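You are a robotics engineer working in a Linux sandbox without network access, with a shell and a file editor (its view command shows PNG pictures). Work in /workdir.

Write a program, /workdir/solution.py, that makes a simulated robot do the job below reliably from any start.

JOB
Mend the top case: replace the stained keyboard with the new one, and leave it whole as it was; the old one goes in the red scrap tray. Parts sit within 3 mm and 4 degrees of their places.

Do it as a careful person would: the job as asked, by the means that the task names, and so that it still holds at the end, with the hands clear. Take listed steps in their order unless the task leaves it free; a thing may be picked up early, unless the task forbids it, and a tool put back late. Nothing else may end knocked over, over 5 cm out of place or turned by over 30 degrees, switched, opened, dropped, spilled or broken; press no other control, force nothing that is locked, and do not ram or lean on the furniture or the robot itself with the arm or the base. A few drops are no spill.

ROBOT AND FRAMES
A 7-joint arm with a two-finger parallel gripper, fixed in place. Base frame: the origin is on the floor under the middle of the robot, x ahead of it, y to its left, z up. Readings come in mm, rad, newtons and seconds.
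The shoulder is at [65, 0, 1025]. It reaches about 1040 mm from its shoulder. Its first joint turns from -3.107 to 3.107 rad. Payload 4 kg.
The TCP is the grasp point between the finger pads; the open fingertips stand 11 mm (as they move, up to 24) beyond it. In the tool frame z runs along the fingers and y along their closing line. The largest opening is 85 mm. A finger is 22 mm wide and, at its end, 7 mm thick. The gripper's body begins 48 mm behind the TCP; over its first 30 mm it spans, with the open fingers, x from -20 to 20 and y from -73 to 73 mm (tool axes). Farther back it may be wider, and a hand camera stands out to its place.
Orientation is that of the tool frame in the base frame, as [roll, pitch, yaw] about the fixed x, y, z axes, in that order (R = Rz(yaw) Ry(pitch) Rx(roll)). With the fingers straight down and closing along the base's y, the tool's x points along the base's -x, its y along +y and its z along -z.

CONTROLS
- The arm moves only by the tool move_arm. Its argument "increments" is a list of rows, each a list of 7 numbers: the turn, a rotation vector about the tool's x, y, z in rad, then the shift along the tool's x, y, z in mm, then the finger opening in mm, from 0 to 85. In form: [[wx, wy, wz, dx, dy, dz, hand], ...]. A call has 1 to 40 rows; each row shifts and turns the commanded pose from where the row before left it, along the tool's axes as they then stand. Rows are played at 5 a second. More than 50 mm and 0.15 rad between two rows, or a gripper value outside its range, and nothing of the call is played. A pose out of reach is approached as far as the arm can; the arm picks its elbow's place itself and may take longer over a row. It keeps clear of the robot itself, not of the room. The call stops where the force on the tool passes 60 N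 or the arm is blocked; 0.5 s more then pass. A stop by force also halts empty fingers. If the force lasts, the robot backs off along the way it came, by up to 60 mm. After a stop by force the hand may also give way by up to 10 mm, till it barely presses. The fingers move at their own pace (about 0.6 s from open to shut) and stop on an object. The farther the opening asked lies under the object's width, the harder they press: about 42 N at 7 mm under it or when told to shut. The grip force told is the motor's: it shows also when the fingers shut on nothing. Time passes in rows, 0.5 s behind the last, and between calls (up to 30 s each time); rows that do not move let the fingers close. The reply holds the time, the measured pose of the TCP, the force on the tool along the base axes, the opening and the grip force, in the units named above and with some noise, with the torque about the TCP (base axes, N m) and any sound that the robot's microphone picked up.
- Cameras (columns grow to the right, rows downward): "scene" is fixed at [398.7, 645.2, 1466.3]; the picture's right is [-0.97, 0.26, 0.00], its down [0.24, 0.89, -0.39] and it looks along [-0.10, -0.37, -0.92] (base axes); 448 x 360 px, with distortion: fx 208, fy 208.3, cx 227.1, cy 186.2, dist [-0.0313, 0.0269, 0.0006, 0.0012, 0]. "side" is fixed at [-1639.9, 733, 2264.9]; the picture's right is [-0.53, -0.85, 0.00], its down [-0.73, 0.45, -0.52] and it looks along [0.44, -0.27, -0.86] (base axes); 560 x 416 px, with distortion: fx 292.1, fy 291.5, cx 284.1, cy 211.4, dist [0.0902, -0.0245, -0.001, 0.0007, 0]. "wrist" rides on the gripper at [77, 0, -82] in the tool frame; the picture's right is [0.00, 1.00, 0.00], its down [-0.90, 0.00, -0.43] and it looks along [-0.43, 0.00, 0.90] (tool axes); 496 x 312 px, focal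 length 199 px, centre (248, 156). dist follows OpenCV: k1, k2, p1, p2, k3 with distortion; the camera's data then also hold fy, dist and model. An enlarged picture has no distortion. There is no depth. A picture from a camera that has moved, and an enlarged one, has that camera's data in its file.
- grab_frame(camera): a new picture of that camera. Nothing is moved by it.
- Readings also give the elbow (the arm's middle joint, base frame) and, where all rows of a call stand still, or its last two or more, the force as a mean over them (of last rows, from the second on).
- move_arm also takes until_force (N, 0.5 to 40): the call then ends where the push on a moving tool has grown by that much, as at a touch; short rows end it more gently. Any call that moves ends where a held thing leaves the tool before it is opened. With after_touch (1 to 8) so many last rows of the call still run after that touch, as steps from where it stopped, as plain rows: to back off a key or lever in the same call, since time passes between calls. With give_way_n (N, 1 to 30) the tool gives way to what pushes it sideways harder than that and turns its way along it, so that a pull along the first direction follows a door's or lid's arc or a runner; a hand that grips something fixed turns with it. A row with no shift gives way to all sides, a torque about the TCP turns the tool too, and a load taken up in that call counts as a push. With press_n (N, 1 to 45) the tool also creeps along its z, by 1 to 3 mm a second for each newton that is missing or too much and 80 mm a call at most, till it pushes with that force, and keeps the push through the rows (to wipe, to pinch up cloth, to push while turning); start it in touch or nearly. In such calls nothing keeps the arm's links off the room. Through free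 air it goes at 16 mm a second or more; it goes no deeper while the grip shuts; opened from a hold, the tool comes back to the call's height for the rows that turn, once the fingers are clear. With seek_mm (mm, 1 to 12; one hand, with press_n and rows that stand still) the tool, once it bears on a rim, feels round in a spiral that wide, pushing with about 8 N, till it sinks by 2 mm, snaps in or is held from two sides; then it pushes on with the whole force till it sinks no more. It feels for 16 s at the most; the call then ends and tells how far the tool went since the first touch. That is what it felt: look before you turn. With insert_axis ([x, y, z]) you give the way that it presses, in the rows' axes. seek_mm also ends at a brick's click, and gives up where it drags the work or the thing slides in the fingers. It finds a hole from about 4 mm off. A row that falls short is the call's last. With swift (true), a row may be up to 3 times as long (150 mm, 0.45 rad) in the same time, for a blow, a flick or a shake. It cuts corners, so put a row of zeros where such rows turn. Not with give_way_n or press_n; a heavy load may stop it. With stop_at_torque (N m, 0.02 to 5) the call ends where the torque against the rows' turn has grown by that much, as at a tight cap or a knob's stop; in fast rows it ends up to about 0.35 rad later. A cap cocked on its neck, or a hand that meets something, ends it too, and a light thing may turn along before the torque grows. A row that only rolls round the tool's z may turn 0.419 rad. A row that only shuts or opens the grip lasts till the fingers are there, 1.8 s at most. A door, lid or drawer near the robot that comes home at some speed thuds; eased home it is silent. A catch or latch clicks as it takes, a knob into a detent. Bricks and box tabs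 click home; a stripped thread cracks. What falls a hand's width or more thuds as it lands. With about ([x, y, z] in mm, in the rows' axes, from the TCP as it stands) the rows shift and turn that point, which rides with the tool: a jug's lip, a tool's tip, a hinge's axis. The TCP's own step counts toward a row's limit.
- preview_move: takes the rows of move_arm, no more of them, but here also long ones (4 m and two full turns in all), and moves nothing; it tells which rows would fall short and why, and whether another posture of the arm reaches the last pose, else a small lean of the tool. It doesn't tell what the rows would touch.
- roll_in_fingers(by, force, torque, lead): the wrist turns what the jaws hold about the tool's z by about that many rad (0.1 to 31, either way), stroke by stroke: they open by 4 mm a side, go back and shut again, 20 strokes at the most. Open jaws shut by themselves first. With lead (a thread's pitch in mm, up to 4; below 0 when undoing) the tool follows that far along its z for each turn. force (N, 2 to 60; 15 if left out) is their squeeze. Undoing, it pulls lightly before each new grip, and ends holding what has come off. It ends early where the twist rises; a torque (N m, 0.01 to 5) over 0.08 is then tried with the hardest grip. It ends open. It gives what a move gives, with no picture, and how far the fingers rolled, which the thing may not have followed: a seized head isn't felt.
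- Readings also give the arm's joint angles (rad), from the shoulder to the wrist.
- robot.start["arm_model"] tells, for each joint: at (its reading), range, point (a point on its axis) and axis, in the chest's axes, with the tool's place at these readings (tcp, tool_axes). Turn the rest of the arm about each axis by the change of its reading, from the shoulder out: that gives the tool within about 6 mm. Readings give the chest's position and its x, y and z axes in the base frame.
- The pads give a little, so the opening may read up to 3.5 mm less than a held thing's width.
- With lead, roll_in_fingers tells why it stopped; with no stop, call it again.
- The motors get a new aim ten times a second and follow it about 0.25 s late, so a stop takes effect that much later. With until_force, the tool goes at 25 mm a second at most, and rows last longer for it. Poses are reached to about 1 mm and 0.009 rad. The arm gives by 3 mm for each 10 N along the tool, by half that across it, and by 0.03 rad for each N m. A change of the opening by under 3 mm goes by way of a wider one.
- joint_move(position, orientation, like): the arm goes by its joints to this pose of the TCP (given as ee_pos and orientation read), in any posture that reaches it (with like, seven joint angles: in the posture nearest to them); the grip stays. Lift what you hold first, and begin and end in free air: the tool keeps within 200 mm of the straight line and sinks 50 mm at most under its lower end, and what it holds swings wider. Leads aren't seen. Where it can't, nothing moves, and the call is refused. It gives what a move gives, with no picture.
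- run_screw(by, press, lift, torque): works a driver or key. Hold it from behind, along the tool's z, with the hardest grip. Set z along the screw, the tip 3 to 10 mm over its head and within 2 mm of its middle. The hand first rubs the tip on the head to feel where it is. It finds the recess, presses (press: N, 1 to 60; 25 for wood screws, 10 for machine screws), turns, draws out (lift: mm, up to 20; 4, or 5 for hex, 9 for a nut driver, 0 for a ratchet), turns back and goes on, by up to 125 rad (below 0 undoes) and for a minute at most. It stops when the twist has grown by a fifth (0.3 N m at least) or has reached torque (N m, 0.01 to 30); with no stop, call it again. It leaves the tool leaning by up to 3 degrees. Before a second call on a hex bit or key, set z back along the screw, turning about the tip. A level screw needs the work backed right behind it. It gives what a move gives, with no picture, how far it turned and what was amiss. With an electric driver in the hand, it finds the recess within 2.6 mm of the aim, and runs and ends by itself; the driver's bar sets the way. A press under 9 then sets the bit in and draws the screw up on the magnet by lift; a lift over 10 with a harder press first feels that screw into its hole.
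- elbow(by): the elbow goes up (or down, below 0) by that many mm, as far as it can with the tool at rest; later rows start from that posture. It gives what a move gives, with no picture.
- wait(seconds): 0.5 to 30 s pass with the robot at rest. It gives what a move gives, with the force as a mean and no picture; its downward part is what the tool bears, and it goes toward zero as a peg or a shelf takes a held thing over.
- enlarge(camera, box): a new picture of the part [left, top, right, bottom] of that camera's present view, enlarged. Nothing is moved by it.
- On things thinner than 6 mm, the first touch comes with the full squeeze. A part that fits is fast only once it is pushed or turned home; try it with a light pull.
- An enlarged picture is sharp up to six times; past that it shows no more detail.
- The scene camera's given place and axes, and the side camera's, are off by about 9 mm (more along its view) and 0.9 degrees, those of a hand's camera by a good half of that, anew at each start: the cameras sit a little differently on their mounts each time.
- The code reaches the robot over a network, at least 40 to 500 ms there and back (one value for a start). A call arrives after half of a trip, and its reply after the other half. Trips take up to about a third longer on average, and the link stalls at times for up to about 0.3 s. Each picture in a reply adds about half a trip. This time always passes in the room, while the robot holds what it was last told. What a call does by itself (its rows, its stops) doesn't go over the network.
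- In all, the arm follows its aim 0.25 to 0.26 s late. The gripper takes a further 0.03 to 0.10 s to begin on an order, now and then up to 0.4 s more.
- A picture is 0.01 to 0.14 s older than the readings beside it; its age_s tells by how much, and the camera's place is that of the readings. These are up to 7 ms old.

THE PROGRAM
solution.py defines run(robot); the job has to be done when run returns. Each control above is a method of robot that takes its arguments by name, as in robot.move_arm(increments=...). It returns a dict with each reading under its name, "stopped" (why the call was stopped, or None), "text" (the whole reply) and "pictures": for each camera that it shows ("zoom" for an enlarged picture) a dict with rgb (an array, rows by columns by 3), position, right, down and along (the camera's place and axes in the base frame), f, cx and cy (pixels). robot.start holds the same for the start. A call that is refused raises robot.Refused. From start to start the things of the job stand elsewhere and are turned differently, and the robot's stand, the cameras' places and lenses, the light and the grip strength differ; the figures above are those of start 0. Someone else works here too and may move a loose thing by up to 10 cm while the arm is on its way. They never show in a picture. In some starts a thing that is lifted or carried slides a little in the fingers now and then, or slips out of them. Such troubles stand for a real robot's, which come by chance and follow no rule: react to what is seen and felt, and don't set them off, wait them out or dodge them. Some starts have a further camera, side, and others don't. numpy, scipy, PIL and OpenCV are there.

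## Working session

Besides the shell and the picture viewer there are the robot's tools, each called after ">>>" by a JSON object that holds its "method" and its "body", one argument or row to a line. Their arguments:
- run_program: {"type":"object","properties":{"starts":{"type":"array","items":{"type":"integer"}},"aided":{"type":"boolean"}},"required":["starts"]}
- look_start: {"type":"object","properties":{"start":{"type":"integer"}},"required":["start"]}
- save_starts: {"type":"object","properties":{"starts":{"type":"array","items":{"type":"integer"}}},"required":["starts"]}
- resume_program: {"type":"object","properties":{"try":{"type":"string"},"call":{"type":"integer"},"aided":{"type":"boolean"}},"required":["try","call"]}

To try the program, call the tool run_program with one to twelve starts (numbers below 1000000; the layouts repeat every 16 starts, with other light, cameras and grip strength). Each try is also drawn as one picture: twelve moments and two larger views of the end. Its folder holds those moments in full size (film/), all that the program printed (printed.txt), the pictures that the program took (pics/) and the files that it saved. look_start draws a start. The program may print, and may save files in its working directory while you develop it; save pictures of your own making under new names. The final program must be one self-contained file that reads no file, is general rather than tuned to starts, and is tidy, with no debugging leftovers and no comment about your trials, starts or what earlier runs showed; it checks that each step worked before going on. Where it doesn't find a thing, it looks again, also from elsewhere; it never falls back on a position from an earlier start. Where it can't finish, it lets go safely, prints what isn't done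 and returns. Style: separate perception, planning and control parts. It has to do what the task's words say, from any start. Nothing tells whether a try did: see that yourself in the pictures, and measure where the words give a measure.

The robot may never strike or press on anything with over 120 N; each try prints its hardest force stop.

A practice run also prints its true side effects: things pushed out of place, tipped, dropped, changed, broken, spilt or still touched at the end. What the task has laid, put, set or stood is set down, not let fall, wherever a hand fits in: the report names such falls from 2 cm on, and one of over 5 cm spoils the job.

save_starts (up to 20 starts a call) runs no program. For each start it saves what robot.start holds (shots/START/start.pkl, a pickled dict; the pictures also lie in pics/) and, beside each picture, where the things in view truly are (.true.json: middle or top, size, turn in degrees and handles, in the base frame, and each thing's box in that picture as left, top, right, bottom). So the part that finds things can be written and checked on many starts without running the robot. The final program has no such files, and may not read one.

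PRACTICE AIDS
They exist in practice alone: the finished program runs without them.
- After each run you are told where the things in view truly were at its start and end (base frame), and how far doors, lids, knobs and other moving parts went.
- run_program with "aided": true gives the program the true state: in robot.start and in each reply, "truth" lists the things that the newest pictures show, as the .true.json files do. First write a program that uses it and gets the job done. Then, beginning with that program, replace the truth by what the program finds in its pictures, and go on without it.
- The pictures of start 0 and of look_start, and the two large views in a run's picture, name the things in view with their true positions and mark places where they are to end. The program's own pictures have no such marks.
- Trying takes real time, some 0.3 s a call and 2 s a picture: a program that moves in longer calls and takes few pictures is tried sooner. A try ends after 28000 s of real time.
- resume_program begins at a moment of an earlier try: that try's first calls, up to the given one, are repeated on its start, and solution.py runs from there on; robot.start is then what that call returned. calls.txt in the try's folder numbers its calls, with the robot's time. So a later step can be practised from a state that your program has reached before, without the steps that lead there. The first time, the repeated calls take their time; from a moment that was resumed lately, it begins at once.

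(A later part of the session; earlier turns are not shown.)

```bash
cd /workdir; cat src/d_find.py src/e_plan.py
```

```text
# ======================================================================================
# Perception: finding things
# ======================================================================================

LYING = np.array([0.05, 0.05, 0.1, 10, 10, 6])
SHIFTED = np.array([0.002, 0.002, 0.05, 5, 5, 0.2])
GRIPPED = np.array([0.003, 0.003, 0.003, 8, 0.6, 0.1])
SLID = np.array([0.01, 0.1, 0.01, 8, 0.6, 5])


def blur(image, sigma):
    return cv2.GaussianBlur(np.asarray(image, np.float32), (0, 0), sigma)


def gradients(colours):
    return [ndimage.gaussian_filter(colours, (1, 1, 0), order=o) for o in ((0, 1, 0), (1, 0, 0))]


def tint_field(colours, shown, tint):
    """From 0 to 1: how surely each pixel has the strong colour that tint points to."""
    share = colours @ np.array(tint, np.float32) / (colours @ np.abs(tint) + 12)
    return np.clip((share - 0.15) / 0.15, 0, 1) * shown


def edge_field(colours, shown):
    """Two channels: how surely an edge passes through each pixel, by its doubled angle."""
    gx, gy = gradients(colours)
    field = np.stack([(gx * gx - gy * gy).sum(2), (2 * gx * gy).sum(2)], -1)
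    inside = ndimage.binary_erosion(shown, iterations=2)[..., None]
    return inside * field / (norm(field, axis=2, keepdims=True) + 12)


def relief_field(colours, shown, scale):
    """Fine light and dark detail, freed from the lighting."""
    grey, weight = np.log(np.maximum(colours.mean(2), 0) + 10), shown.astype(np.float32)

    def mean(image, width):
        return blur(image * weight, width / scale) / (blur(weight, width / scale) + 1e-6)

    detail = mean(grey, 0.7 * scale) - mean(grey, 5)
    return weight * detail / np.sqrt(mean(detail ** 2, 12) + 0.04 ** 2)


def box_stamp(size, scale, extent):
    x, y = (np.abs(np.arange(-round(e / 2 / scale), round(e / 2 / scale) + 1)) * scale for e in extent)
    return np.outer(np.clip((size[1] / 2 - y) / scale + 0.5, 0, 1),
                    np.clip((size[0] / 2 - x) / scale + 0.5, 0, 1))


def edge_stamp(edge, scale):
    reach = int(np.abs(edge[:, 0, :2]).max() / scale) + 12
    stamp = np.zeros((2 * reach + 1, 2 * reach + 1, 2), np.float32)
    for middle, half, outward in edge:
        ends = [tuple(int(c) for c in np.round(16 * (p[:2] / scale + reach)))
                for p in (middle - half, middle + half)]
        angle = 2 * np.arctan2(outward[1], outward[0])
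        cv2.line(stamp, *ends, (np.cos(angle), np.sin(angle)), 1, cv2.LINE_8, 4)
    return blur(stamp, 0.8)


def best_matches(field, stamp, scale, yaws):
    """For each yaw, the score and the pose in the field's plane where the stamp fits best."""
    field, stamp = np.float32(field), np.float32(stamp)
    height, width = stamp.shape[:2]
    reach = int(np.hypot(height, width) / 2)
    padded = cv2.copyMakeBorder(field, reach, reach, reach, reach, cv2.BORDER_CONSTANT)
    matches = []
    for yaw in yaws:
        warp = cv2.getRotationMatrix2D(((width - 1) / 2, (height - 1) / 2), -np.degrees(yaw), 1)
        warp[:, 2] += reach - (width - 1) / 2, reach - (height - 1) / 2
        turned = cv2.warpAffine(stamp, warp, (2 * reach + 1, 2 * reach + 1))
        if stamp.ndim == 3:
            turned = turned @ np.float32(flat(yaw=2 * yaw)[:2, :2].T)
        _, score, _, (column, row) = cv2.minMaxLoc(cv2.matchTemplate(padded, turned, cv2.TM_CCORR))
        matches.append((score, flat((column - (field.shape[1] - 1) / 2) * scale,
                                    (row - (field.shape[0] - 1) / 2) * scale, 0, yaw)))
    return sorted(matches, key=lambda match: -match[0])


def find_tinted(view, plane, extent, scale, tint, stamp):
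    """Score from 0 to 1 and rough pose of a strongly coloured shape that is alike end for end."""
    field = tint_field(*view.plan(plane, extent, scale), tint)
    score, place = best_matches(field, stamp, scale, np.radians(np.arange(0, 180, 2)))[0]
    return score / np.maximum(stamp, 0).sum(), plane @ place


def rim_stamp(size, width, scale):
    outer = np.add(size, 60)
    rim = (box_stamp(np.add(size, 4), scale, outer)
           - box_stamp(np.subtract(size, 2 * width), scale, outer))
    return blur(rim, 4 / scale)


def find_holder(view, plane, extent, scale):
    """Score and rough pose of the holder, by its blue rim."""
    rim = rim_stamp(HOLDER_SIZE, 13, scale)
    return find_tinted(view, plane, extent, scale, BLUE, rim - 0.5 * rim.mean())


def case_in(holder, views):
    """Pose of the case, whose green board tells which way round it lies in the holder."""
    def greenness(case):
        patches = [view.plan(case @ flat(*TRACKPAD_BOARD), (70, 30), 5) for view in views]
        return sum(tint_field(colours, shown, GREEN).sum() for colours, shown in patches)

    return max((holder @ flat(yaw=yaw) @ inv(flat(*HOLDER_MIDDLE)) for yaw in (0, np.pi)),
               key=greenness)


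def find_tray(view, plane):
    """Pose of the tray's rim, which lies in the given plane."""
    outside = 1 - box_stamp(np.add(TRAY_SIZE, 8), 4, np.add(TRAY_SIZE, 60))
    stamp = rim_stamp(TRAY_SIZE, 16, 4) - 0.5 * outside
    score, pose = find_tinted(view, plane, (800, 800), 4, RED, stamp)
    if score < 0.3:
        return None
    fit = fit_pose([view], pose, lambda v, p, span: edge_marks(v, p, TRAY_EDGE, span, END_OF_RED),
                   (14, 7, 3), np.array([0.001, 0.001, 0.1, 20, 20, 1.5]))
    seen = edge_marks(view, fit.pose, TRAY_EDGE, 3, END_OF_RED).points
    ends_seen = (np.abs(seen[:, 0]) > TRAY_SIZE[0] / 2 - 1).sum() >= 4
    return Fit(fit.pose, fit.support * ends_seen)


def is_plain(view, pose, size):
    """True if the picture shows this patch, and no edge in it."""
    colours, shown = view.plan(pose, size, 2)
    slope = norm(np.concatenate(gradients(colours), 2), axis=2)
    return shown.mean() > 0.97 and (slope[shown] > 16).mean() < 0.004


class SheetLook:
    """Recognises a sheet metal part by its outline and its holes."""

    def __init__(self, shape):
        self.shape = shape
        self.outline = box_edge(shape.size, piece=min(16, shape.size[1] / 5))
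        self.scale = 2.0 if shape.size[0] > 200 else 1.2
        rib = box_edge((shape.handle_size[0], HANDLE_WIDTH), (*shape.handle, 0))
        self.stamp = edge_stamp(np.vstack([self.outline, shape.holes, rib]), self.scale)

    def candidates(self, view, plane, extent, turn):
        found = []
        for height in (0, 14):
            level = raised(plane, height)
            field = edge_field(*view.plan(level, extent, self.scale))
            step = 4 * self.scale / self.shape.size[0]
            matches = best_matches(field, self.stamp, self.scale, np.arange(-turn, turn, step))
            found += [(score, level @ place) for score, place in matches[:2]]
        return [pose for _, pose in sorted(found, key=lambda match: -match[0])]

    def measure(self, view, pose, span):
        radius = norm(self.shape.holes[0, 1]) * 6
        outer = edge_marks(view, pose, self.outline, span, END_OF_FACE)
        holes = edge_marks(view, pose, self.shape.holes, min(span, radius), END_OF_FACE)
        return Marks(view, *(np.concatenate(pair) for pair in zip(outer[1:4], holes[1:4])),
                     outer.tried + holes.tried)

    def fit(self, views, guess, slack, spans):
        fit = fit_pose(views, guess, self.measure, spans, slack)
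        holes = [edge_marks(view, fit.pose, self.shape.holes, 1.5, END_OF_FACE) for view in views]
        agree = sum((np.abs(misfit(marks, fit.pose)) < 1).sum() for marks in holes)
        return Fit(fit.pose, min(fit.support, 1.3 * agree / max(sum(m.tried for m in holes), 1)))


class KeyboardLook:
    """Recognises keyboards by the pattern on their backs, learnt from the one in the case."""

    PATCH = 11

    def __init__(self, view, pose):
        size = np.subtract(KEYBOARD.size, 4)
        self.pattern = relief_field(*view.plan(pose, size, 1), 1)
        self.stamp = relief_field(*view.plan(pose, size, 2), 2)
        self.middle = (np.array(self.pattern.shape[::-1]) - 1) // 2
        spots = [(x, y) for x in range(-140, 141, 20) for y in range(-44, 45, 22)]
        self.spots = np.array([s for s in spots if norm(np.subtract(s, KEYBOARD.handle)) > 26
                               and self.patch(s).std() > 0.4], int).reshape(-1, 2)

    def patch(self, spot):
        x, y = self.middle + spot
        return np.float32(self.pattern[y - self.PATCH:y + self.PATCH + 1,
                                       x - self.PATCH:x + self.PATCH + 1])

    def candidates(self, view, plane, extent, turn):
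        found = []
        for height in (0, 10, 20):
            level = raised(plane, height)
            field = relief_field(*view.plan(level, extent, 2), 2)
            score, place = best_matches(field, self.stamp, 2, np.arange(-turn, turn, 0.025))[0]
            found.append((score, level @ place))
        return [pose for _, pose in sorted(found, key=lambda match: -match[0])]

    def measure(self, view, pose, span):
        span = int(np.ceil(span)) + 1
        colours, shown = view.plan(pose, 2 * (self.middle + span), 1)
        field, reach = np.float32(relief_field(colours, shown, 1)), self.PATCH + span
        points, seen, tried = [], [], 0
        for spot in self.spots:
            x, y = self.middle + span + spot
            if not shown[y - self.PATCH:y + self.PATCH + 1, x - self.PATCH:x + self.PATCH + 1].all():
                continue
            tried += 1
            scores = cv2.matchTemplate(field[y - reach:y + reach + 1, x - reach:x + reach + 1],
                                       self.patch(spot), cv2.TM_CCOEFF_NORMED)
            _, best, _, (i, j) = cv2.minMaxLoc(scores)
            if best > 0.55 and 0 < i < 2 * span and 0 < j < 2 * span:
                points.append([*spot, 0])
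                seen.append([spot[0] + i - span + peak_offset(*scores[j, i - 1:i + 2]),
                             spot[1] + j - span + peak_offset(*scores[j - 1:j + 2, i]), 0])
        points, seen = (np.array(a + a, float).reshape(-1, 3) for a in (points, seen))
        along = np.repeat([[1.0, 0, 0], [0, 1, 0]], len(points) // 2, 0)
        return Marks(view, points, sight_planes(view, pose, seen, along, along[:, [1, 0, 2]]),
                     view.grain(apply(pose, points)), 2 * tried)

    def fit(self, views, guess, slack, spans):
        return fit_pose(views, guess, self.measure, spans, slack)


def recognise(look, view, expected, bench):
    """Fit of a part in a picture: where it is expected, or else anywhere round there."""
    fits = [look.fit([view], expected, LYING, (5, 2.5, 1.5))]
    if fits[0].support < 0.9:
        fits += [look.fit([view], guess, LYING, (5, 2.5, 1.5))
                 for guess in look.candidates(view, level(expected, bench + 4), (600, 450), np.pi)]
    return max(fits, key=lambda fit: fit.support)


def cap_outline(eye):
    """Edge model of an upright cap as it is seen from a point of its own frame."""
    radius, half = CAP_RADIUS - CAP_ROUNDING, CAP_HEIGHT / 2 - CAP_ROUNDING
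    pieces = []
    for end in (1, -1):
        rim = round_edge(radius, (0, 0, end * half), 20)
        pieces.append(rim[(rim[:, 2] @ eye > radius) != (end * eye[2] > half)])
    aside = norm(eye[:2])
    if aside > 0.4 * abs(eye[2]):
        for sign in (1, -1):
            angle = np.arctan2(eye[1], eye[0]) + sign * np.arccos(radius / aside)
            x, y = radius * np.cos(angle), radius * np.sin(angle)
            pieces.append(line_edge((x, y, -half), (x, y, half), 3 * norm(eye) / aside))
    edge = np.vstack(pieces)
    outward = unit(np.cross(edge[:, 0] - eye, edge[:, 1]))
    edge[:, 2] = outward * np.sign(np.sum(outward * edge[:, 0], 1, keepdims=True))
    edge[:, 0] += CAP_ROUNDING * edge[:, 2]
    return edge


def fit_cap(views, guess, stance=UPRIGHT, height_slack=0.2):
    lying = stance == LYING_DOWN
    body = twist([0, np.pi / 2 * lying, 0, 0, 0, 0])

    def measure(view, pose, span):
        edge = cap_outline(apply(inv(pose @ body), view.pose[:3, 3]))
        return edge_marks(view, pose, edge @ body[:3, :3].T, span, END_OF_HUE)

    slack = np.array([1e-3, 1e-3, 0.5 if lying else 1e-3, 5, 5, height_slack])
    fit = fit_pose(views, guess, measure, (4, 2, 0.8), slack)
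    return Fit(level(fit.pose, fit.pose[2, 3]), fit.support)


def identify_cap(views, guess):
    """Fit and stance of a cap of which no more than the rough place is known."""
    def joint_fit(stance, yaw):
        pose = fit_cap(views, guess @ flat(yaw=yaw), stance, 6).pose
        singles = [fit_cap([view], pose, stance) for view in views]
        return Fit(pose, np.mean([s.support * (apart(s.pose, pose) < 1.3) for s in singles])), stance

    trials = [(UPRIGHT, 0)] + [(LYING_DOWN, yaw) for yaw in np.arange(6) * np.pi / 6]
    fit, stance = max((joint_fit(*trial) for trial in trials), key=lambda found: found[0].support)
    if stance == UPRIGHT:
        top = views[-1].plan(raised(fit.pose, CAP_HEIGHT / 2), (8, 8), 0.5)[0].mean(2)
        if top[6:11, 6:11].mean() < 0.8 * np.median(top[[0, -1]]):
            stance = UPSIDE_DOWN
    return fit, stance


def could_hold_cap(case, pose):
    """False where a cap would be sunk in the case or the bench, as a flat look-alike seems."""
    place = (inv(case) @ pose)[:3, 3]
    inside = (2 * np.abs(place - WALL_MIDDLE)[:2] < WALL_SIZE).all()
    return place[2] > (CASE_FLOOR if inside else BENCH) + 2


def ivory_spots(colours):
    """From 0 to 1 for each pixel, 1 mm wide: how much it is like the middle of a cap."""
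    colours = np.log(np.maximum(colours, 0) + 20)
    inside, around = blur(colours, 2.0), blur(colours, 0.8)
    contrasts = np.array([inside - ndimage.shift(around, (8.5 * np.sin(a), 8.5 * np.cos(a), 0),
                                                 order=1, mode='nearest')
                          for a in np.arange(12) * np.pi / 6])
    warmth = contrasts[..., 1] - contrasts[..., 2]
    change = np.tanh(np.hypot(contrasts.mean(3), 3 * warmth) / 0.5)
    roughness = np.sqrt(np.maximum(blur(colours ** 2, 1.5) - blur(colours, 1.5) ** 2, 0)).mean(2)
    red, green, blue = np.moveaxis(inside, 2, 0)
    ivory = (red > blue + 0.02) & (np.abs(red - green - 0.05) < 0.15) & (green > np.log(90))
    return blur(np.sort(change, 0)[:6].mean(0) * np.exp(-3 * roughness), 1) * ivory


def cap_candidates(view, plane, extent):
    """Scores and places of cap-like spots in a plane, with or without a hole; the best first."""
    colours, shown = view.plan(plane, extent, 1)
    filled = cv2.morphologyEx(colours, cv2.MORPH_CLOSE,
                              cv2.getStructuringElement(cv2.MORPH_ELLIPSE, (9, 9)))
    score = np.maximum(ivory_spots(colours), 0.8 * ivory_spots(filled))
    score *= ndimage.binary_erosion(shown, iterations=4)
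    peaks = np.argwhere((score == ndimage.maximum_filter(score, 13)) & (score > 0.12))
    middle = np.array(score.shape) // 2
    found = [(score[tuple(peak)], plane @ flat(*(peak - middle)[::-1])) for peak in peaks]
    return sorted(found, key=lambda spot: -spot[0])


def shows_cap(view, pose):
    return any(score > 0.35 and norm(spot[:2, 3] - pose[:2, 3]) < 4
               for score, spot in cap_candidates(view, raised(pose, CAP_HEIGHT / 2), (36, 36)))


# ======================================================================================
# Planning
# ======================================================================================

CARRY_LEVEL = 31.0         # underside of a carried part, in the case's frame
TRAVEL_LEVEL = 45.0        # empty fingertips, in the case's frame
TIP_GAP = 1.5              # between the tips of gripping fingers and the face under them
LANE_Y, LANE_X = -45.0, 200.0    # where long parts are turned, clear of what stands behind


def tool_down(heading, lean=0.0):
    """Fingers down with the camera on the side of heading; lean tips them toward that side."""
    return flat(yaw=heading) @ twist([np.pi, 0, 0, 0, 0, 0]) @ twist([0, lean, 0, 0, 0, 0])


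class Reach:
    """Which tool poses suit the arm."""

    def __init__(self, start):
        model = start['arm_model']
        shoulder, elbow, wrist = (np.array(model['point'][i]) for i in (1, 3, 5))
        self.shoulder = shoulder + start['chest position']
        self.hand_length = norm(np.array(model['tcp']) - wrist)
        self.farthest = norm(elbow - shoulder) + norm(wrist - elbow) - 10
        self.nearest = 250.0

    def bearing(self, pose):
        return np.arctan2(*(pose[:3, 3] - self.shoulder)[1::-1])

    def wind(self, tool):
        """About the angle of the last joint: zero with the camera on the far side."""
        return wrap(yaw_of(tool) - self.bearing(tool))

    def strain(self, tool):
        """By how much the wrist is too far from the shoulder or too near it."""
        distance = norm(tool[:3, 3] - self.hand_length * tool[:3, 2] - self.shoulder)
        return max(distance - self.farthest, self.nearest - distance, 0)

    def allows(self, tool):
        return self.strain(tool) == 0 and abs(self.wind(tool)) < 2.6


def viewpoint(reach, hand, target, heading, height, lean=0.3, ahead=0.0):
    """Tool pose that puts the camera over a point, or as nearly as the arm allows."""
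    tool = tool_down(heading, lean)
    tool[:3, 3] = (np.array([ahead * np.cos(heading), ahead * np.sin(heading), height])
                   - tool[:3, :3] @ hand.in_tool()[:3, 3])
    bearing = reach.bearing(flat(*target))
    axis = np.array([np.sin(bearing), -np.cos(bearing), 0])
    options = [flat(*target) @ twist([*axis * angle, 0, 0, 0]) @ tool
               for angle in sorted(np.arange(-0.3, 0.7, 0.05), key=abs)]
    return min(options, key=reach.strain)


def scan_pose(reach, bearing, height):
    return flat(*reach.shoulder[:2], height, bearing) @ flat(420) @ tool_down(0, 0.5)


def side_heading(reach, pose):
    """The direction across a part's length that suits the wrist best."""
    ways = yaw_of(pose) + np.pi / 2, yaw_of(pose) - np.pi / 2
    return min(ways, key=lambda heading: abs(wrap(heading - reach.bearing(pose))))


def handle_grasp(shape, heading, lean):
    """Tool pose in a part's frame, with the fingertips just clear of its face."""
    clearance = TIP_GAP + FINGER_WIDTH / 2 * abs(np.sin(lean))
    return flat(*shape.handle, clearance) @ tool_down(heading, lean) @ flat(z=-FINGER_REACH)


def choose_grasp(reach, shape, source, goals):
    """The most upright grasp that works at the source and at one of the goals."""
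    options = []
    for lean in np.arange(-0.2, 0.75, 0.05):
        for heading in (0, np.pi):
            grasp = handle_grasp(shape, heading, round(lean, 2))
            for goal in goals:
                tools = [raised(pose @ grasp, by) for pose in (source, goal) for by in (0, 45)]
                if all(reach.allows(tool) for tool in tools):
                    winds = [reach.wind(tool) for tool in tools]
                    cost = 20 * abs(lean) + np.ptp(winds) + 0.3 * np.abs(winds).max()
                    options.append((cost, grasp, goal))
    return min(options, key=lambda option: option[0])[1:] if options else None


def cap_grasp(lean=0.0, gap=2.0):
    """Tool pose in a cap's frame, with the fingertips gap above its foot."""
    clearance = gap + FINGER_WIDTH / 2 * abs(np.sin(lean))
    tips = flat(6 * np.sin(lean), 0, clearance - CAP_HEIGHT / 2)
    return tips @ tool_down(0, lean) @ flat(z=-FINGER_REACH)


def roomy_grip(case, cap, stance, neighbours):
    """The turn and shift of the grasp, in a cap's frame, that leaves the open fingers most room."""
    if stance == LYING_DOWN:
        turns = np.arange(4) * np.pi / 2
    else:
        turns = yaw_of(case) - yaw_of(cap) + np.radians(np.arange(0, 181, 30))
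    fingers = corners((FINGER_WIDTH, READY_OPENING + 14))

    def merit(grip):
        in_case = inv(case) @ cap @ grip
        to_wall = np.divide(WALL_SIZE, 2) - np.abs(apply(in_case, fingers) - WALL_MIDDLE)[:, :2]
        to_caps = [(np.abs(inv(cap @ grip) @ other)[:2, 3] - fingers.max(0)[:2]).max() - CAP_RADIUS
                   for other in neighbours]
        return (min([2, *to_caps]) + 0.2 * np.clip(to_wall.min(), -10, 0) + in_case[1, 0]
                - 0.3 * norm(grip[:2, 3]))

    return max((flat(yaw=turn) @ flat(shift) for turn in turns for shift in (0, -6, 6)), key=merit)


def righting_place(reach, case):
    """Where a fallen cap is tipped over. Tipping it sideways keeps the wrist from flipping."""
    spot = case @ RIGHTING_SPOT
    return flat(*spot[:3, 3], reach.bearing(spot) - np.pi / 2)


def route(case, shape, source, goal):
    """Level poses of a part on its way from over the source to over the goal."""
    source, goal = inv(case) @ source, inv(case) @ goal
    z = max(CARRY_LEVEL + shape.thickness, source[2, 3] + 8)
    way = [level(source, z), level(goal, z)]
    if shape.size[0] > 200 and abs(wrap(yaw_of(goal) - yaw_of(source))) > 0.3:
        ends = []
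        for pose in way:
            along = pose[:3, 0] if abs(pose[1, 0]) > 0.7 else np.array([0, 1.0, 0])
            drawn = flat(*along * min(LANE_Y - pose[1, 3], 0) / along[1]) @ pose
            ends.append([pose, drawn, flat(np.clip(drawn[0, 3], -LANE_X, LANE_X),
                                           LANE_Y, z, yaw_of(pose))])
        way = ends[0] + ends[1][::-1]
    kept = [a for a, b in zip(way, way[1:]) if offset(shape, a, b) > 12] + way[-1:]
    return [case @ pose for pose in kept]


def offset(shape, pose, other):
    """The farthest that a corner of a part lies apart in two poses."""
    return norm(apply(pose, corners(shape.size)) - apply(other, corners(shape.size)), axis=1).max()


def cap_spot(pin):
    """Where a cap waits: on the floor of the palm rest, in front of its pin."""
    return flat(np.sign(pin[0]) * (108 if pin[1] < 0 else 146), -82, CASE_FLOOR + CAP_HEIGHT / 2, np.pi / 2)


PROBE_SPOT = flat(-80, -10, PLATE_TOP, np.pi / 2)
PALM_REST = flat(0, -95, CASE_FLOOR)
RIGHTING_SPOT = flat(-56, -88, CASE_FLOOR + CAP_HEIGHT / 2)
TIPPING_LEAN, TIPPING_TURN = -0.6, 1.1     # a cap that is turned this far tips on to its next side
CAP_SEARCH_SPOTS = [flat(x, y, CASE_FLOOR) for x, y in
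                    [(-100, -90), (100, -90), (120, 30), (-120, 30), (0, -200),
                     (260, -120), (260, 60), (-260, 60), (-260, -120), (0, 130)]]
BRACKET_SPOT = flat(104, -123, CASE_FLOOR + BRACKET.thickness, np.pi)
PLATE_SPOTS = [flat(x, y, BENCH + PLATE.thickness, yaw) for x, y, yaw in
               [(0, -224, 0), (40, -224, 0), (-40, -224, 0), (80, -224, 0), (-80, -224, 0),
                (520, -90, np.pi / 2), (570, -90, np.pi / 2), (-470, -224, 0)]]
BESIDE_CASE = [flat(x, 0, BENCH + KEYBOARD.thickness, np.pi / 2) for x in (-300, 300)]
SCAN_BEARINGS = [1.2, 0.6, 0.0, -0.6, -1.2]
SEARCH_SPOTS = [flat(x, y, BENCH, yaw) for x, y, yaw in
                [(0, -30, 0), (0, -220, 0), (-300, 0, np.pi / 2), (300, 0, np.pi / 2),
                 (-440, -60, np.pi / 2), (440, -60, np.pi / 2), (-300, -200, 0), (300, -200, 0)]]

# Camera places over the case: x, y, heading, height and the tool's lean.
CALIBRATION_VIEWS = [(0, -10, np.pi / 2, 280, 0.44), (-60, -40, np.pi, 280, 0.35),
                     (-120, 20, np.pi / 2, 180, 0.44), (0, 80, np.pi / 2, 250, 0.0),
                     (120, 20, np.pi / 2, 180, 0.44), (60, -40, 0, 280, 0.35)]
```

```bash
cd /workdir; cat src/f_control.py; cat dev/shim.py
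```

```text
# ======================================================================================
# Control
# ======================================================================================

class Slipped(Exception):
    """The thing in the hand has left it."""


class Arm:
    """Moves the tool between poses, guards its touches and takes its pictures."""

    def __init__(self, robot):
        self.robot = robot
        self.reply = robot.start
        self.reach = Reach(robot.start)
        self.opening = min(robot.start['width'], 85.0)
        self.holding = False
        self.sounds = ''
        self.hand = HandCamera(inv(self.pose) @ camera_pose(robot.start['pictures']['wrist']))
        self.mounts = [self.hand.mount]

    @property
    def pose(self):
        return frame(Rotation.from_euler('xyz', self.reply['orientation']).as_matrix(),
                     self.reply['ee_pos'])

    def play(self, rows, **guard):
        """Plays rows of turn and shift; returns why they were stopped, or None."""
        rows = [[*map(float, row), float(self.opening)] for row in rows]
        for first in range(0, len(rows), 40):
            self.reply = self.robot.move_arm(increments=rows[first:first + 40], **guard)
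            self.sounds += ''.join(line for line in self.reply['text'].splitlines()
                                   if line.startswith('heard'))
            stop = self.reply['stopped'] or ''
            if self.holding and (self.reply['width'] < HANDLE_WIDTH / 2 or 'left the tool' in stop):
                self.holding = False
                raise Slipped('a thing has slipped out of the fingers')
            if stop:
                return stop
        return None

    def rows_to(self, goal, step, turn_step, eased):
        """A straight way to the goal that turns the way round which the last joint allows."""
        start, joint = self.pose, self.reply['joint angles'][6]
        wind = joint + wrap(self.reach.wind(start) - joint)
        turn = (self.reach.wind(goal) - wind
                + wrap(self.reach.bearing(goal) - self.reach.bearing(start)))
        lean = untwist(inv(flat(yaw=turn) @ start) @ goal)[:3]
        shift = goal[:3, 3] - start[:3, 3]
        count = max(norm(shift) / step, (abs(turn) + norm(lean)) / turn_step, 1e-3)
        shares = np.linspace(0, 1, int(np.ceil(count * (np.pi / 2 if eased else 1))) + 1)
        if eased:
            shares = (1 - np.cos(np.pi * shares)) / 2
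        poses = [frame((flat(yaw=s * turn) @ start @ twist([*s * lean, 0, 0, 0]))[:3, :3],
                       start[:3, 3] + s * shift) for s in shares]
        return [untwist(inv(a) @ b) for a, b in zip(poses, poses[1:])]

    def error(self, goal):
        change = untwist(inv(self.pose) @ goal)
        return norm(change[3:]), norm(change[:3])

    def move(self, goal, opening=None):
        """Goes to a pose through free air; if it meets something, it tries once more higher up."""
        if opening is not None:
            self.opening = opening
        pace = (25, 0.1) if self.holding else (45, 0.14)
        has_bumped = False
        for _ in range(3):
            if self.play(self.rows_to(goal, *pace, eased=True) + [np.zeros(6)]):
                if has_bumped:
                    raise Unfinished('the arm has met something on its way')
                self.feel([0, 0, 20], 30)
                goal, has_bumped = raised(goal, 20), True
            distance, angle = self.error(goal)
            if distance < 5 and angle < 0.03:
                return True
        return False

    def lift_elbow(self):
        self.reply = self.robot.elbow(by=300)

    def trim(self, goal, within=0.75):
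        """Corrects the pose until it is as close to the goal as the arm's steps allow."""
        for _ in range(5):
            change = untwist(inv(self.pose) @ goal)
            askew = np.abs(change[:3]) > 0.0052
            if norm(change[3:5]) <= within and abs(change[5]) <= 1 and not askew.any():
                return
            change[:3] *= askew
            change *= 1 if norm(change[3:]) > 2 else 0.7
            self.play(self.rows_to(self.pose @ twist(change), 10, 0.05, False) + [np.zeros(6)])

    def feel(self, shift, force, step=2.0):
        """Shifts the tool until the push on it has grown by force; True if it has."""
        goal = flat(*shift) @ self.pose
        return self.play(self.rows_to(goal, step, 0.05, False), until_force=force) is not None

    def press(self, force, rows=4):
        self.play([np.zeros(6)] * rows, press_n=force)

    def touch(self, depth, force=3.0):
        """Comes to rest on what lies within depth under the tool; False if nothing does."""
        if not self.feel([0, 0, -depth], force, 1.5):
            return False
        self.press(force)
        return True

    def seek(self):
        """Feels round for the holes or the recess that the held thing is to sink into."""
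        self.play([np.zeros(6)] * 2, press_n=8, seek_mm=4)

    def grip(self):
        """Shuts the fingers; True if they hold something as wide as a handle."""
        self.opening = 0.0
        self.play([np.zeros(6)] * 2)
        self.holding = abs(self.reply['width'] - HANDLE_WIDTH) < 2.5
        return self.holding

    def release(self):
        """Opens the fingers in two stages, so that the thing stays where it stands."""
        self.holding = False
        for self.opening in (HANDLE_WIDTH + 4, READY_OPENING - 4):
            self.play([np.zeros(6)])

    def view(self, picture):
        """The pose readings are coarser than the camera's, so the mount is their running mean."""
        self.mounts.append(inv(self.pose) @ camera_pose(picture))
        first = self.mounts[0]
        self.hand.mount = first @ twist(np.mean([untwist(inv(first) @ m) for m in self.mounts], 0))
        return View(picture, self.hand, self.reply['width'])

    def look(self):
        return self.view(self.robot.grab_frame(camera='wrist')['pictures']['wrist'])

    def look_closely(self, point):
        """An enlarged picture round a point."""
        whole = self.robot.start['pictures']['wrist']
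        here = View(whole, self.hand)
        here.given = self.pose @ self.hand.mount
        size = np.array(whole['rgb'].shape[1::-1])
        corner = np.clip(here.pixels(np.array(point)) - size / 12, 0, size * 5 / 6)
        box = [int(c) for c in (*corner, *(corner + size / 6))]
        return self.view(self.robot.enlarge(camera='wrist', box=box)['pictures']['zoom'])


# ---- development shim (not part of the final program)
import pickle as _pk, functools as _ft, time as _tm, traceback as _tb
np.set_printoptions(suppress=True, precision=2, linewidth=170)
import builtins as _bi
_LOG = open('log.txt', 'w')
def print(*a, **k):
    _bi.print(*a, file=_LOG, flush=True)
    if not str(a[0]).startswith(' '): _bi.print(*a)
_S = dict(n=0, job=None, truth=None, calls=0)
_NAMES = {'plate': 'backing plate', 'bracket': 'steel bracket'}
def _show(p):
    return '%s y%.2f rp%s' % (p[:3, 3].round(2), np.degrees(yaw_of(p)), np.degrees(untwist(inv(flat(yaw=yaw_of(p))) @ p)[:2]).round(2))
def _incase(p):
    j = _S['job'] and _S['job'].bench
    return _show(inv(j.case) @ p) if j and j.case is not None else _show(p)
class _Robot:
    def __init__(s, r): s._r = r; s.start = r.start; s.Refused = r.Refused
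    def __getattr__(s, name):
        f = getattr(s._r, name)
        def g(**kw):
            r = f(**kw); _S['calls'] += 1
            if r.get('truth'): _S['truth'] = r['truth']
            if r.get('elbow') and r.get('joint angles'):
                q = np.abs(r['joint angles']); m = _S.setdefault('q', np.zeros(7)); _S['q'] = np.maximum(m, q); _S['elbow'] = min(_S.get('elbow', 9999), r['elbow'][2])
            if name == 'elbow': print('  ELBOW', r['elbow'], r['joint angles'])
            if name not in ('grab_frame', 'enlarge'):
                odd = [l for l in r['text'].splitlines() if l.startswith('heard')]
                guard = {k: v for k, v in kw.items() if k != 'increments'}
                if guard or r['stopped'] or odd or VERBOSE:
                    j = _S['job'].bench; tool = frame(Rotation.from_euler('xyz', r['orientation']).as_matrix(), r['ee_pos'])
                    tip = apply(inv(j.case) @ tool, [0, 0, FINGER_REACH]) if j.case is not None else tool[:3, 3]
                    print('      #%d t%.0f' % (_S['calls'], r['clock']), guard, 'tip', tip.round(2), 'F', r.get('mean force', r['wrist_force']), 'w', r['width'], 'q', np.round(r['joint angles'], 1), (r['stopped'] or '')[:60], odd or '')
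            return r
        return g
VERBOSE = False
_view = Arm.view
def _v(self, picture):
    v = _view(self, picture); _S['n'] += 1; j = _S['job'].bench
    d = dict(picture); d['rgb'] = cv2.imencode('.png', np.asarray(picture['rgb']))[1]
    _pk.dump(dict(pic=d, mount=self.hand.mount, corr=self.hand.correction, w=self.reply['width'], truth=_S['truth'], case=j.case), open('v%03d.pkl' % _S['n'], 'wb'))
    return v
Arm.view = _v
def _true(name, pose):
    c = [t for t in (_S['truth'] or []) if t['name'] == _NAMES.get(name, name) and 'centre' in t]
    if not c: return ''
    t = min(c, key=lambda t: norm(np.array(t['centre']) - pose[:3, 3]))
    return '| true-est xy %s yaw %.1f tilt %s z %s' % ((np.array(t['centre'][:2]) - pose[:2, 3]).round(1), (t['yaw'] - np.degrees(yaw_of(pose)) + 45) % 90 - 45, t['tilt'], t['foot_top_z'])
def _wrap(owner, name, after):
    f = owner[name] if isinstance(owner, dict) else getattr(owner, name)
    @_ft.wraps(f)
    def g(*a, **k):
        r = f(*a, **k); after(r, *a); return r
    if isinstance(owner, dict): owner[name] = g
    else: setattr(owner, name, g)
_G = globals()
_wrap(_G, 'calibrate', lambda r, v, c, h, *s: print('  cal', _show(r.pose), 'sup %.2f' % r.support, 'corr', untwist(h.correction)[:3] * 1000, untwist(h.correction)[3:], _true('plate', r.pose)))
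_wrap(_G, 'find_holder', lambda r, *a: print('  holder %.2f' % r[0], _show(r[1])))
_wrap(_G, 'recognise', lambda r, *a: print('  v%d recognise %.2f' % (_S['n'], r.support), _incase(r.pose)))
_wrap(_G, 'find_tray', lambda r, *a: print('  v%d tray' % _S['n'], r and ('%.2f' % r.support, _incase(r.pose)), [t for t in (_S['truth'] or []) if 'tray' in t['name']][:1], r and _show(r.pose)))
_wrap(_G, 'is_plain', lambda r, v, p, s: print('  v%d plain' % _S['n'], r, _incase(p)))
_wrap(_G, 'choose_grasp', lambda r, *a: print('  grasp', r and (r[0][:3, 2].round(2), r[0][:3, 0].round(2), _incase(r[1]))))
_wrap(Part, 'locate', lambda r, p: print('  located', p.name, _incase(p.pose), _true(p.name, p.pose)))
_wrap(Part, 'pick', lambda r, p, g: print('  v%d pick' % _S['n'], p.name, r, _incase(p.pose)))
_wrap(Part, 'is_seated', lambda r, p: print('  seated', p.name, r))
_wrap(Part, 'lower', lambda r, p, g: print('  lower', p.name, '%.2f' % r, _show(inv(g) @ p.arm.pose @ p.in_tool)))
_wrap(Part, 'gauge', lambda r, p: print('  v%d gauge' % _S['n'], p.name, r, 'sup %.2f' % _S.get('sup', -1), 'handle', apply(p.in_tool, [*p.shape.handle, 0]), 'x', (p.in_tool[:3, 0] * 1000).round(), 'y', (p.in_tool[:3, 1] * 1000).round(), _true(p.name, p.arm.pose @ p.in_tool)))
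_wrap(Cap, 'locate', lambda r, p: print('  located', p.name, p.stance, _incase(p.pose), _true('retaining cap', p.pose)))
_wrap(Cap, 'measure', lambda r, p, l: print('  v%d cap' % _S['n'], p.name, r, '%.2f' % _S.get('sup', -1), _incase(p.pose), _true('retaining cap', p.pose)))
_wrap(Cap, 'take', lambda r, p, *a: r or print('  take FAILED', p.name))
_wrap(_G, 'identify_cap', lambda r, v, g: print('  v%d identify %.2f' % (_S['n'], r[0].support), r[1], _incase(r[0].pose), _true('retaining cap', r[0].pose)))
_wrap(_G, 'shows_cap', lambda r, v, p: r or print('  v%d cap NOT SHOWN' % _S['n'], _incase(p), _true('retaining cap', p)))
_wrap(SheetLook, 'fit', lambda r, *a: _S.update(sup=r.support))
_wrap(KeyboardLook, 'fit', lambda r, *a: _S.update(sup=r.support))
_wrap(_G, 'fit_cap', lambda r, *a: _S.update(sup=r.support))
_wrap(Arm, 'move', lambda r, a, g, *k: r or print('  MOVE FELL SHORT', a.error(g), _incase(g), a.reply['joint angles'], a.reply['stopped']))
_init = Job.__init__
def _i(self, robot):
    _S['job'] = self; _init(self, robot)
Job.__init__ = _i
_run = run
def run(robot):
    t = _tm.process_time()
    try: _run(_Robot(robot))
    except Exception: print(_tb.format_exc())
    print('END clock', _S['job'].arm.reply['clock'], 'calls', _S['calls'], 'views', _S['n'], 'cpu %.0f' % (_tm.process_time() - t), 'max q', _S.get('q'), 'min elbow', _S.get('elbow'))
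```

```bash
cd /workdir; cat src/g_job.py
```

```text
# ======================================================================================
# Control: getting about over the bench, and finding things on it
# ======================================================================================

ATTEMPTS = 6


class Bench:
    """Where the case and the tray are, and the ways of the empty hand over them."""

    def __init__(self, arm):
        self.arm, self.reach = arm, arm.reach
        self.case = self.tray = None

    def tip_level(self, tool):
        return apply(inv(self.case) @ tool, [0, 0, FINGER_REACH])[2]

    def rise(self):
        lack = TRAVEL_LEVEL - self.tip_level(self.arm.pose)
        if lack > 3:
            self.arm.move(raised(self.arm.pose, lack))

    def fly(self, goal, opening=0.0):
        """Takes the empty hand to a pose, over everything that lies on the bench."""
        self.rise()
        lack = max(TRAVEL_LEVEL - self.tip_level(goal), 0)
        self.arm.move(raised(goal, lack), opening)
        if lack > 3:
            self.arm.move(goal)

    def look_from_above(self, point, heading, height, lean=0.3):
        self.fly(viewpoint(self.reach, self.arm.hand, point, heading, height, lean))
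        return self.arm.look()

    def overview(self, pose, height=280):
        return self.look_from_above(pose[:3, 3], side_heading(self.reach, pose), height)

    def search_spots(self, expected, spots=SEARCH_SPOTS):
        spots = [self.case @ spot for spot in spots]
        return [expected] + sorted(spots, key=lambda spot: apart(spot, expected))

    def find_case(self):
        """Finds the case roughly: in the first pictures, or else by looking round from up high."""
        arm, start = self.arm, self.arm.robot.start
        plane = flat(*self.reach.shoulder[:2], USUAL_BENCH_HEIGHT - BENCH)
        height = arm.pose[2, 3]
        for bearing in [None, *SCAN_BEARINGS]:
            if bearing is None:
                views = [View(start['pictures'][camera]) for camera in ('scene', 'wrist')]
            else:
                arm.move(scan_pose(self.reach, bearing, height), 0.0)
                views = [arm.look()]
            score, holder = max((find_holder(view, plane, (1900, 1900), 6) for view in views),
                                key=lambda found: found[0])
            if score < 0.2:
                continue
            heading = side_heading(self.reach, holder)
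            above = viewpoint(self.reach, arm.hand, holder[:3, 3], heading, 320)
            aloft = raised(above, max(height - above[2, 3], 0))
            arm.move(aloft, 0.0)
            arm.move(above)
            views.append(arm.look())
            score, holder = find_holder(views[-1], holder, (700, 700), 3)
            if score > 0.25:
                return case_in(holder, views)
            arm.move(aloft)
        raise Unfinished('the case was not found')

    def survey(self):
        """Calibrates the hand camera on the holder, and measures the case's height by touch."""
        arm = self.arm
        self.case = self.find_case()
        spots = apply(self.case, corners(np.subtract(HOLDER_SIZE, 20)) + HOLDER_MIDDLE)
        whole, close = [], []
        for x, y, heading, height, lean in CALIBRATION_VIEWS:
            whole.append(self.look_from_above(apply(self.case, [x, y, 0]),
                                              yaw_of(self.case) + heading, height, lean))
            close += [arm.look_closely(spot) for spot in spots[whole[-1].sample(spots)[1]]]
        self.case = calibrate(whole, self.case, arm.hand, (20, 12, 6, 3, 2), 20).pose
        self.fly(self.case @ raised(PROBE_SPOT, 12) @ tool_down(0) @ flat(z=-FINGER_REACH))
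        if not arm.touch(22):
            raise Unfinished('the plate was not felt where it was seen')
        self.case = raised(self.case, self.tip_level(arm.pose) - PLATE_TOP)
        self.case, support = calibrate(close, self.case, arm.hand, (4, 2, 1), 0.01)
        if support < 0.5:
            raise Unfinished('the holder could not be measured')

    def locate_tray(self):
        rim = self.case[2, 3] + BENCH + TRAY_HEIGHT
        for spot in self.search_spots(self.case @ BESIDE_CASE[1] if self.tray is None else self.tray):
            for _ in range(3):
                fit = find_tray(self.overview(spot, 300), level(spot, rim))
                if fit is None:
                    break
                if fit.support > 0.6 and apart(fit.pose, spot) < 40:
                    self.tray = fit.pose
                    return
                spot = fit.pose
        raise Unfinished('the scrap tray was not found')


# ======================================================================================
# Control: flat parts
# ======================================================================================

class Part:
    """A flat part: where it was last known to be, and how it is found and moved."""

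    def __init__(self, bench, name, shape, look, pose=None):
        self.bench, self.arm = bench, bench.arm
        self.name, self.shape, self.look = name, shape, look
        self.seat = bench.case @ shape.seat
        self.pose, self.seated = (self.seat, True) if pose is None else (pose, False)
        self.in_tool = self.twin = None

    def locate(self):
        """Looks for the part where it is expected, then round about."""
        bench = self.bench
        height = 280 if self.shape.size[0] > 200 else 190
        for spot in bench.search_spots(self.pose):
            for _ in range(3):
                view = bench.overview(spot, height)
                if self.twin:
                    view.left_out.append((self.twin.pose, self.shape.size))
                fit = recognise(self.look, view, spot, bench.case[2, 3] + BENCH)
                if fit.support < 0.45:
                    break
                if fit.support > 0.7 and offset(self.shape, fit.pose, spot) < 30:
                    self.pose = fit.pose
                    return
                spot = fit.pose
        raise Unfinished(f'the {self.name} was not found')

    def lies_at(self, goal, tolerance):
        self.locate()
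        return apart(self.pose, goal) < tolerance and abs(yaw_of(inv(goal) @ self.pose)) < tolerance / 70

    def pick(self, grasp):
        """Grips the part by its handle and lifts it; False if that fails."""
        arm = self.arm
        self.bench.fly(raised(self.pose @ grasp, 35), READY_OPENING)
        if not self.seated:
            fit = self.look.fit([arm.look()], self.pose, SHIFTED, (4, 2, 1.5))
            if fit.support < 0.5:
                return False
            self.pose = fit.pose
        arm.trim(raised(self.pose @ grasp, 24), 1.2)
        if arm.feel([0, 0, -19], 4, 4) or not arm.touch(14):
            return False
        self.pose = raised(self.pose, arm.pose[2, 3] + TIP_GAP - (self.pose @ grasp)[2, 3])
        arm.trim(self.pose @ grasp)
        if not arm.grip():
            return False
        self.in_tool = inv(grasp)
        lift = max(CARRY_LEVEL + self.shape.thickness - (inv(self.bench.case) @ self.pose)[2, 3], 14)
        if arm.feel([0, 0, 12], 15) or arm.feel([0, 0, lift - 12], 15, 4):
            arm.touch(lift)
            return False
        return True

    def gauge(self):
        """Measures how the part sits in the fingers; False if it is not seen there."""
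        view = self.arm.look()
        firm, loose = (self.look.fit([view], view.tool @ self.in_tool, slack, (6, 3, 1.5))
                       for slack in (GRIPPED, SLID))
        has_slid = loose.support > firm.support and offset(self.shape, firm.pose, loose.pose) > 3
        fit = loose if has_slid else firm
        if fit.support > 0.5:
            self.in_tool = inv(view.tool) @ fit.pose
        return fit.support > 0.5

    def carry(self, source, goal):
        for pose in route(self.bench.case, self.shape, source, goal):
            self.gauge()
            self.arm.move(pose @ inv(self.in_tool))

    def lower(self, goal):
        """Lowers the held part until it rests; returns how far above the goal that is."""
        arm = self.arm
        self.gauge()

        def height():
            return (arm.pose @ self.in_tool)[2, 3] - goal[2, 3]

        arm.trim(raised(goal, height()) @ inv(self.in_tool), 1.2)
        if not arm.feel([0, 0, 13 - height()], 4, 3):
            arm.trim(raised(goal, 13) @ inv(self.in_tool))
            arm.feel([0, 0, -height() - 5], 4)
            if height() > 0.7 and apart(goal, self.seat) < 3:
                arm.seek()
        return height()

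    def shift(self, goals):
        """One attempt to lower the part at one of the goals; else it goes back where it was."""
        choice = choose_grasp(self.arm.reach, self.shape, self.pose, goals)
        if choice is None:
            raise Unfinished(f'the {self.name} is out of reach')
        grasp, goal = choice
        if not self.pick(grasp):
            return False
        self.carry(self.pose, goal)
        for _ in range(3):
            height = self.lower(goal)
            if height < 2.5:
                self.pose = goal
                return True
            self.arm.feel([0, 0, 24 - height], 20, 3)
        self.carry(goal, self.pose)
        self.lower(self.pose)
        return False

    def transfer(self, places, arrived):
        """Brings the part to one of the poses that places() gives, until arrived() says so."""
        for _ in range(ATTEMPTS):
            goals = places()
            if not self.seated:
                self.locate()
            try:
                is_down = self.shift(goals)
            except Slipped:
                print(f'The {self.name} has slipped out of the fingers.')
                self.pose, is_down = raised(self.arm.pose @ self.in_tool, -20), False
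            self.arm.release()
            self.seated = False
            if is_down and arrived():
                return
        raise Unfinished(f'the {self.name} could not be put in its place')

    def park(self, goal):
        self.transfer(lambda: [goal], lambda: self.lies_at(goal, 8))

    def is_seated(self):
        """With the open fingers astride the handle: feels the height, then sees the place."""
        if self.arm.feel([0, 0, 4], 10) or not self.arm.touch(20):
            return False
        height = self.bench.tip_level(self.arm.pose) - self.shape.seat[2, 3]
        return height < 1 and self.lies_at(self.seat, 2.5)

    def fit(self):
        self.transfer(lambda: [self.seat], self.is_seated)
        self.pose, self.seated = self.seat, True


# ======================================================================================
# Control: caps
# ======================================================================================

class Cap:
    """A cap: where it was last known to be, and how it is found and moved."""

    def __init__(self, bench, name, family):
        self.bench, self.arm = bench, bench.arm
        self.name, self.family = name, family
        self.seat = bench.case @ flat(*CAP_SEATS[name], np.pi / 2)
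        self.spot = bench.case @ cap_spot(CAP_SEATS[name])
        self.pose, self.stance, self.seated = self.seat, UPRIGHT, True
        self.in_tool = None

    def neighbours(self):
        return [other.pose for other in self.family if other is not self]

    def examine(self, glance, guess):
        """Looks closely from two more sides; if a stray cap is there, it is taken to be this one."""
        fit, _ = identify_cap([glance], guess)
        if fit.support < 0.55:
            return False
        views = [glance]
        for turn in (-0.9, 0.9):
            heading = self.arm.reach.bearing(guess) + turn
            self.bench.fly(flat(*guess[:3, 3], heading) @ raised(cap_grasp(), 50), READY_OPENING)
            views.append(self.arm.look_closely(fit.pose[:3, 3]))
        fit, stance = identify_cap(views, fit.pose)
        if (fit.support < 0.58 or not could_hold_cap(self.bench.case, fit.pose)
                or any(apart(fit.pose, other) < 8 for other in self.neighbours())):
            return False
        self.pose, self.stance = fit.pose, stance
        return True

    def locate(self):
        """Looks for the cap where it was last known to be, then all over the case and round it."""
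        bench = self.bench
        height = bench.case[2, 3] + CASE_FLOOR + CAP_HEIGHT
        for heading in (yaw_of(self.seat), yaw_of(self.seat) + 0.7):
            ruled_out = self.neighbours()
            for spot in bench.search_spots(self.pose, CAP_SEARCH_SPOTS):
                plane = flat(*spot[:2, 3], height, heading)
                view = bench.look_from_above(plane[:3, 3], heading, 170)
                found = sorted(cap_candidates(view, plane, (180, 260)),
                               key=lambda spot: -spot[0] - 0.25 * (apart(spot[1], self.pose) < 20))
                guesses = [raised(guess, -CAP_HEIGHT / 2) for _, guess in found
                           if all(apart(guess, other) > 9 for other in ruled_out)][:4]
                glances = [self.arm.look_closely(guess[:3, 3]) for guess in guesses]
                if any(map(self.examine, glances, guesses)):
                    return
                ruled_out += guesses
        raise Unfinished(f'the {self.name} was not found')

    def measure(self, least):
        """Refines the pose from an enlarged picture; False if the cap is not seen there."""
        fit = fit_cap([self.arm.look_closely(self.pose[:3, 3])], self.pose, self.stance)
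        if fit.support >= least:
            self.pose = level(fit.pose, self.pose[2, 3])
        return fit.support >= least

    def take(self, grasp):
        """Grips the cap and draws it up; False if that fails."""
        arm = self.arm
        self.bench.fly(raised(self.pose @ grasp, 32), READY_OPENING)
        if self.seated:
            self.measure(0.7)
            self.seat = self.pose
        elif not self.measure(0.45):
            return False
        arm.trim(raised(self.pose @ grasp, 14))
        if not arm.feel([0, 0, -14], 4, 3):
            arm.trim(self.pose @ grasp)
        if arm.pose[2, 3] > (self.pose @ grasp)[2, 3] + 6 or not arm.grip():
            return False
        self.in_tool, self.seated = inv(arm.pose) @ self.pose, False
        self.in_tool[1, 3] = 0
        if arm.feel([0, 0, 14], 35):
            raise Unfinished(f'the {self.name} does not come off')
        return True

    def lower(self, goal):
        """Carries the held cap over the pins and lowers it at the goal until it touches."""
        arm = self.arm
        z = self.bench.case[2, 3] + PIN_TOP + CAP_HEIGHT / 2 + 7
        arm.move(level(self.pose, z) @ inv(self.in_tool))
        arm.move(level(goal, z) @ inv(self.in_tool))
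        arm.trim(raised(goal, 12) @ inv(self.in_tool))
        arm.feel([0, 0, -17], 3, 1.5)
        self.pose = goal

    def bring(self, goal):
        grip = flat() if self.seated else roomy_grip(self.bench.case, self.pose, self.stance,
                                                     self.neighbours())
        if self.stance != LYING_DOWN:
            self.pose, grip = self.pose @ flat(yaw=yaw_of(grip)), flat(yaw=-yaw_of(grip)) @ grip
        elif abs(wrap(yaw_of(goal @ grip) - self.arm.reach.bearing(goal))) > 2:
            goal = goal @ flat(yaw=np.pi)
        if not self.take(grip @ cap_grasp(0, 2 if self.stance == UPRIGHT else 0.6)):
            return False
        self.lower(goal)
        return True

    def tip_over(self):
        """Turns a fallen cap on to its next side, always the same way round and on a free spot."""
        place = righting_place(self.arm.reach, self.bench.case)
        askew = wrap(2 * (yaw_of(self.pose) - yaw_of(place))) / 2 * (self.stance == LYING_DOWN)
        if apart(self.pose, place) > 16 or abs(askew) > 0.25:
            self.bring(place)
            return
        self.pose = flat(*self.pose[:3, 3], yaw_of(place) + askew)
        if self.take(cap_grasp(TIPPING_LEAN, 0.6)):
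            tipped = raised(self.pose, 14) @ twist([0, -TIPPING_TURN, 0, 0, 0, 0])
            self.arm.move(tipped @ inv(self.in_tool))
            self.arm.feel([0, 0, -18], 3, 1.5)

    def press_home(self):
        """Pushes the cap on to its pin; the snap tells that it has caught."""
        arm = self.arm

        def height():
            return (arm.pose @ self.in_tool)[2, 3] - self.seat[2, 3]

        arm.sounds = ''
        if not self.bring(self.seat):
            return
        for goal in (self.seat, self.seat, self.spot):
            if height() > 4:
                arm.seek()
            if height() < 6:
                arm.press(20, 8)
                arm.press(3)
            if 'snap' in arm.sounds:
                self.seated = True
                return
            arm.feel([0, 0, 14 - height()], 35)
            self.lower(goal)

    def attempt(self, action):
        try:
            action()
        except Slipped:
            print(f'The {self.name} has slipped out of the fingers.')
            self.pose = self.arm.pose @ self.in_tool
        self.arm.release()

    def is_parked(self):
        return self.stance == UPRIGHT and apart(self.pose, self.spot) < 6

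    def park(self):
        """Stands the cap upright on its spot, however it lies now, and sees that it is there."""
        for _ in range(2 * ATTEMPTS):
            if self.is_parked():
                return
            self.attempt(self.tip_over if self.stance != UPRIGHT else lambda: self.bring(self.spot))
            self.bench.rise()
            if not (self.is_parked() and self.measure(0.65)):
                self.locate()
        raise Unfinished(f'the {self.name} could not be stood on its spot')

    def fit(self):
        for _ in range(ATTEMPTS):
            self.attempt(self.press_home)
            if self.seated:
                return
            self.locate()
            self.park()
        raise Unfinished(f'the {self.name} did not snap home')


# ======================================================================================
# The job
# ======================================================================================

class Job:
    def __init__(self, robot):
        self.arm = Arm(robot)
        self.bench = Bench(self.arm)
        self.plate = self.bracket = self.old = self.new = None
        self.caps = []

    def find_the_case(self):
        bench = self.bench
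        bench.survey()
        self.plate = Part(bench, 'plate', PLATE, SheetLook(PLATE))
        self.bracket = Part(bench, 'bracket', BRACKET, SheetLook(BRACKET))
        self.caps += [Cap(bench, name, self.caps) for name in CAP_SEATS]

    def tidy(self):
        """Puts back what has left its waiting place on the palm rest, so that it is in no way."""
        bench = self.bench
        waiting = [cap for cap in self.caps if not cap.seated]
        if not waiting:
            return
        view = bench.overview(bench.case @ PALM_REST, 230)
        for cap in waiting:
            if not shows_cap(view, cap.pose):
                cap.locate()
                cap.park()
        if not self.bracket.seated:
            spot = bench.case @ BRACKET_SPOT
            seen = self.bracket.look.fit([view], spot, SHIFTED, (5, 2.5, 1.5)).support > 0.6
            if not seen and not self.bracket.lies_at(spot, 8):
                self.bracket.park(spot)

    def remove_the_caps(self):
        for cap in self.caps:
            cap.park()
            self.tidy()

    def remove_the_bracket(self):
        self.bracket.park(self.bench.case @ BRACKET_SPOT)

    def remove_the_plate(self):
        for spot in PLATE_SPOTS:
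            goal = self.bench.case @ spot
            if (choose_grasp(self.arm.reach, PLATE, self.plate.pose, [goal])
                    and is_plain(self.bench.overview(goal), goal @ flat(y=13), (PLATE.size[0] + 10, 70))):
                self.plate.park(goal)
                return
        raise Unfinished('there is no free place for the plate')

    def tray_places(self):
        self.bench.locate_tray()
        depth = TRAY_FLOOR + KEYBOARD.thickness - TRAY_HEIGHT
        return [self.bench.tray @ flat(z=depth, yaw=yaw) for yaw in (0, np.pi)]

    def is_scrapped(self):
        places = self.tray_places()
        self.old.locate()
        return min(offset(KEYBOARD, self.old.pose, place) for place in places) < 20

    def scrap_the_old_keyboard(self):
        bench = self.bench
        seat = bench.case @ KEYBOARD.seat
        look = KeyboardLook(bench.overview(seat, 230), seat)
        self.old = Part(bench, 'stained keyboard', KEYBOARD, look)
        self.new = Part(bench, 'new keyboard', KEYBOARD, look, bench.case @ BESIDE_CASE[0])
        self.old.twin, self.new.twin = self.new, self.old
        self.new.locate()
        self.old.transfer(self.tray_places, self.is_scrapped)

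    def fit_the_new_keyboard(self):
        self.tidy()
        self.new.fit()

    def refit_the_plate(self):
        self.tidy()
        self.plate.fit()

    def refit_the_bracket(self):
        self.bracket.fit()

    def refit_the_caps(self):
        self.tidy()
        for cap in reversed(self.caps):
            cap.fit()

    def check_the_result(self):
        if not self.is_scrapped():
            self.old.transfer(self.tray_places, self.is_scrapped)
        self.bench.overview(self.bench.case)

    def let_go(self):
        """Sets down whatever is held, right where it is, and takes the hand away."""
        arm = self.arm
        try:
            if arm.holding:
                arm.feel([0, 0, -90], 4)
        except Slipped:
            pass
        arm.release()
        arm.feel([0, 0, 80], 15, 5)


def run(robot):
    job = Job(robot)
    steps = [job.find_the_case, job.remove_the_caps, job.remove_the_bracket, job.remove_the_plate,
             job.scrap_the_old_keyboard, job.fit_the_new_keyboard, job.refit_the_plate,
             job.refit_the_bracket, job.refit_the_caps, job.check_the_result]
    for number, step in enumerate(steps):
        try:
            step()
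        except (Unfinished, Slipped, robot.Refused) as trouble:
            left = ', '.join(later.__name__.replace('_', ' ') for later in steps[number:])
            print(f'Stopped, because {trouble}. Not done: {left}.')
            job.let_go()
            return
    print('The keyboard is replaced.')
```

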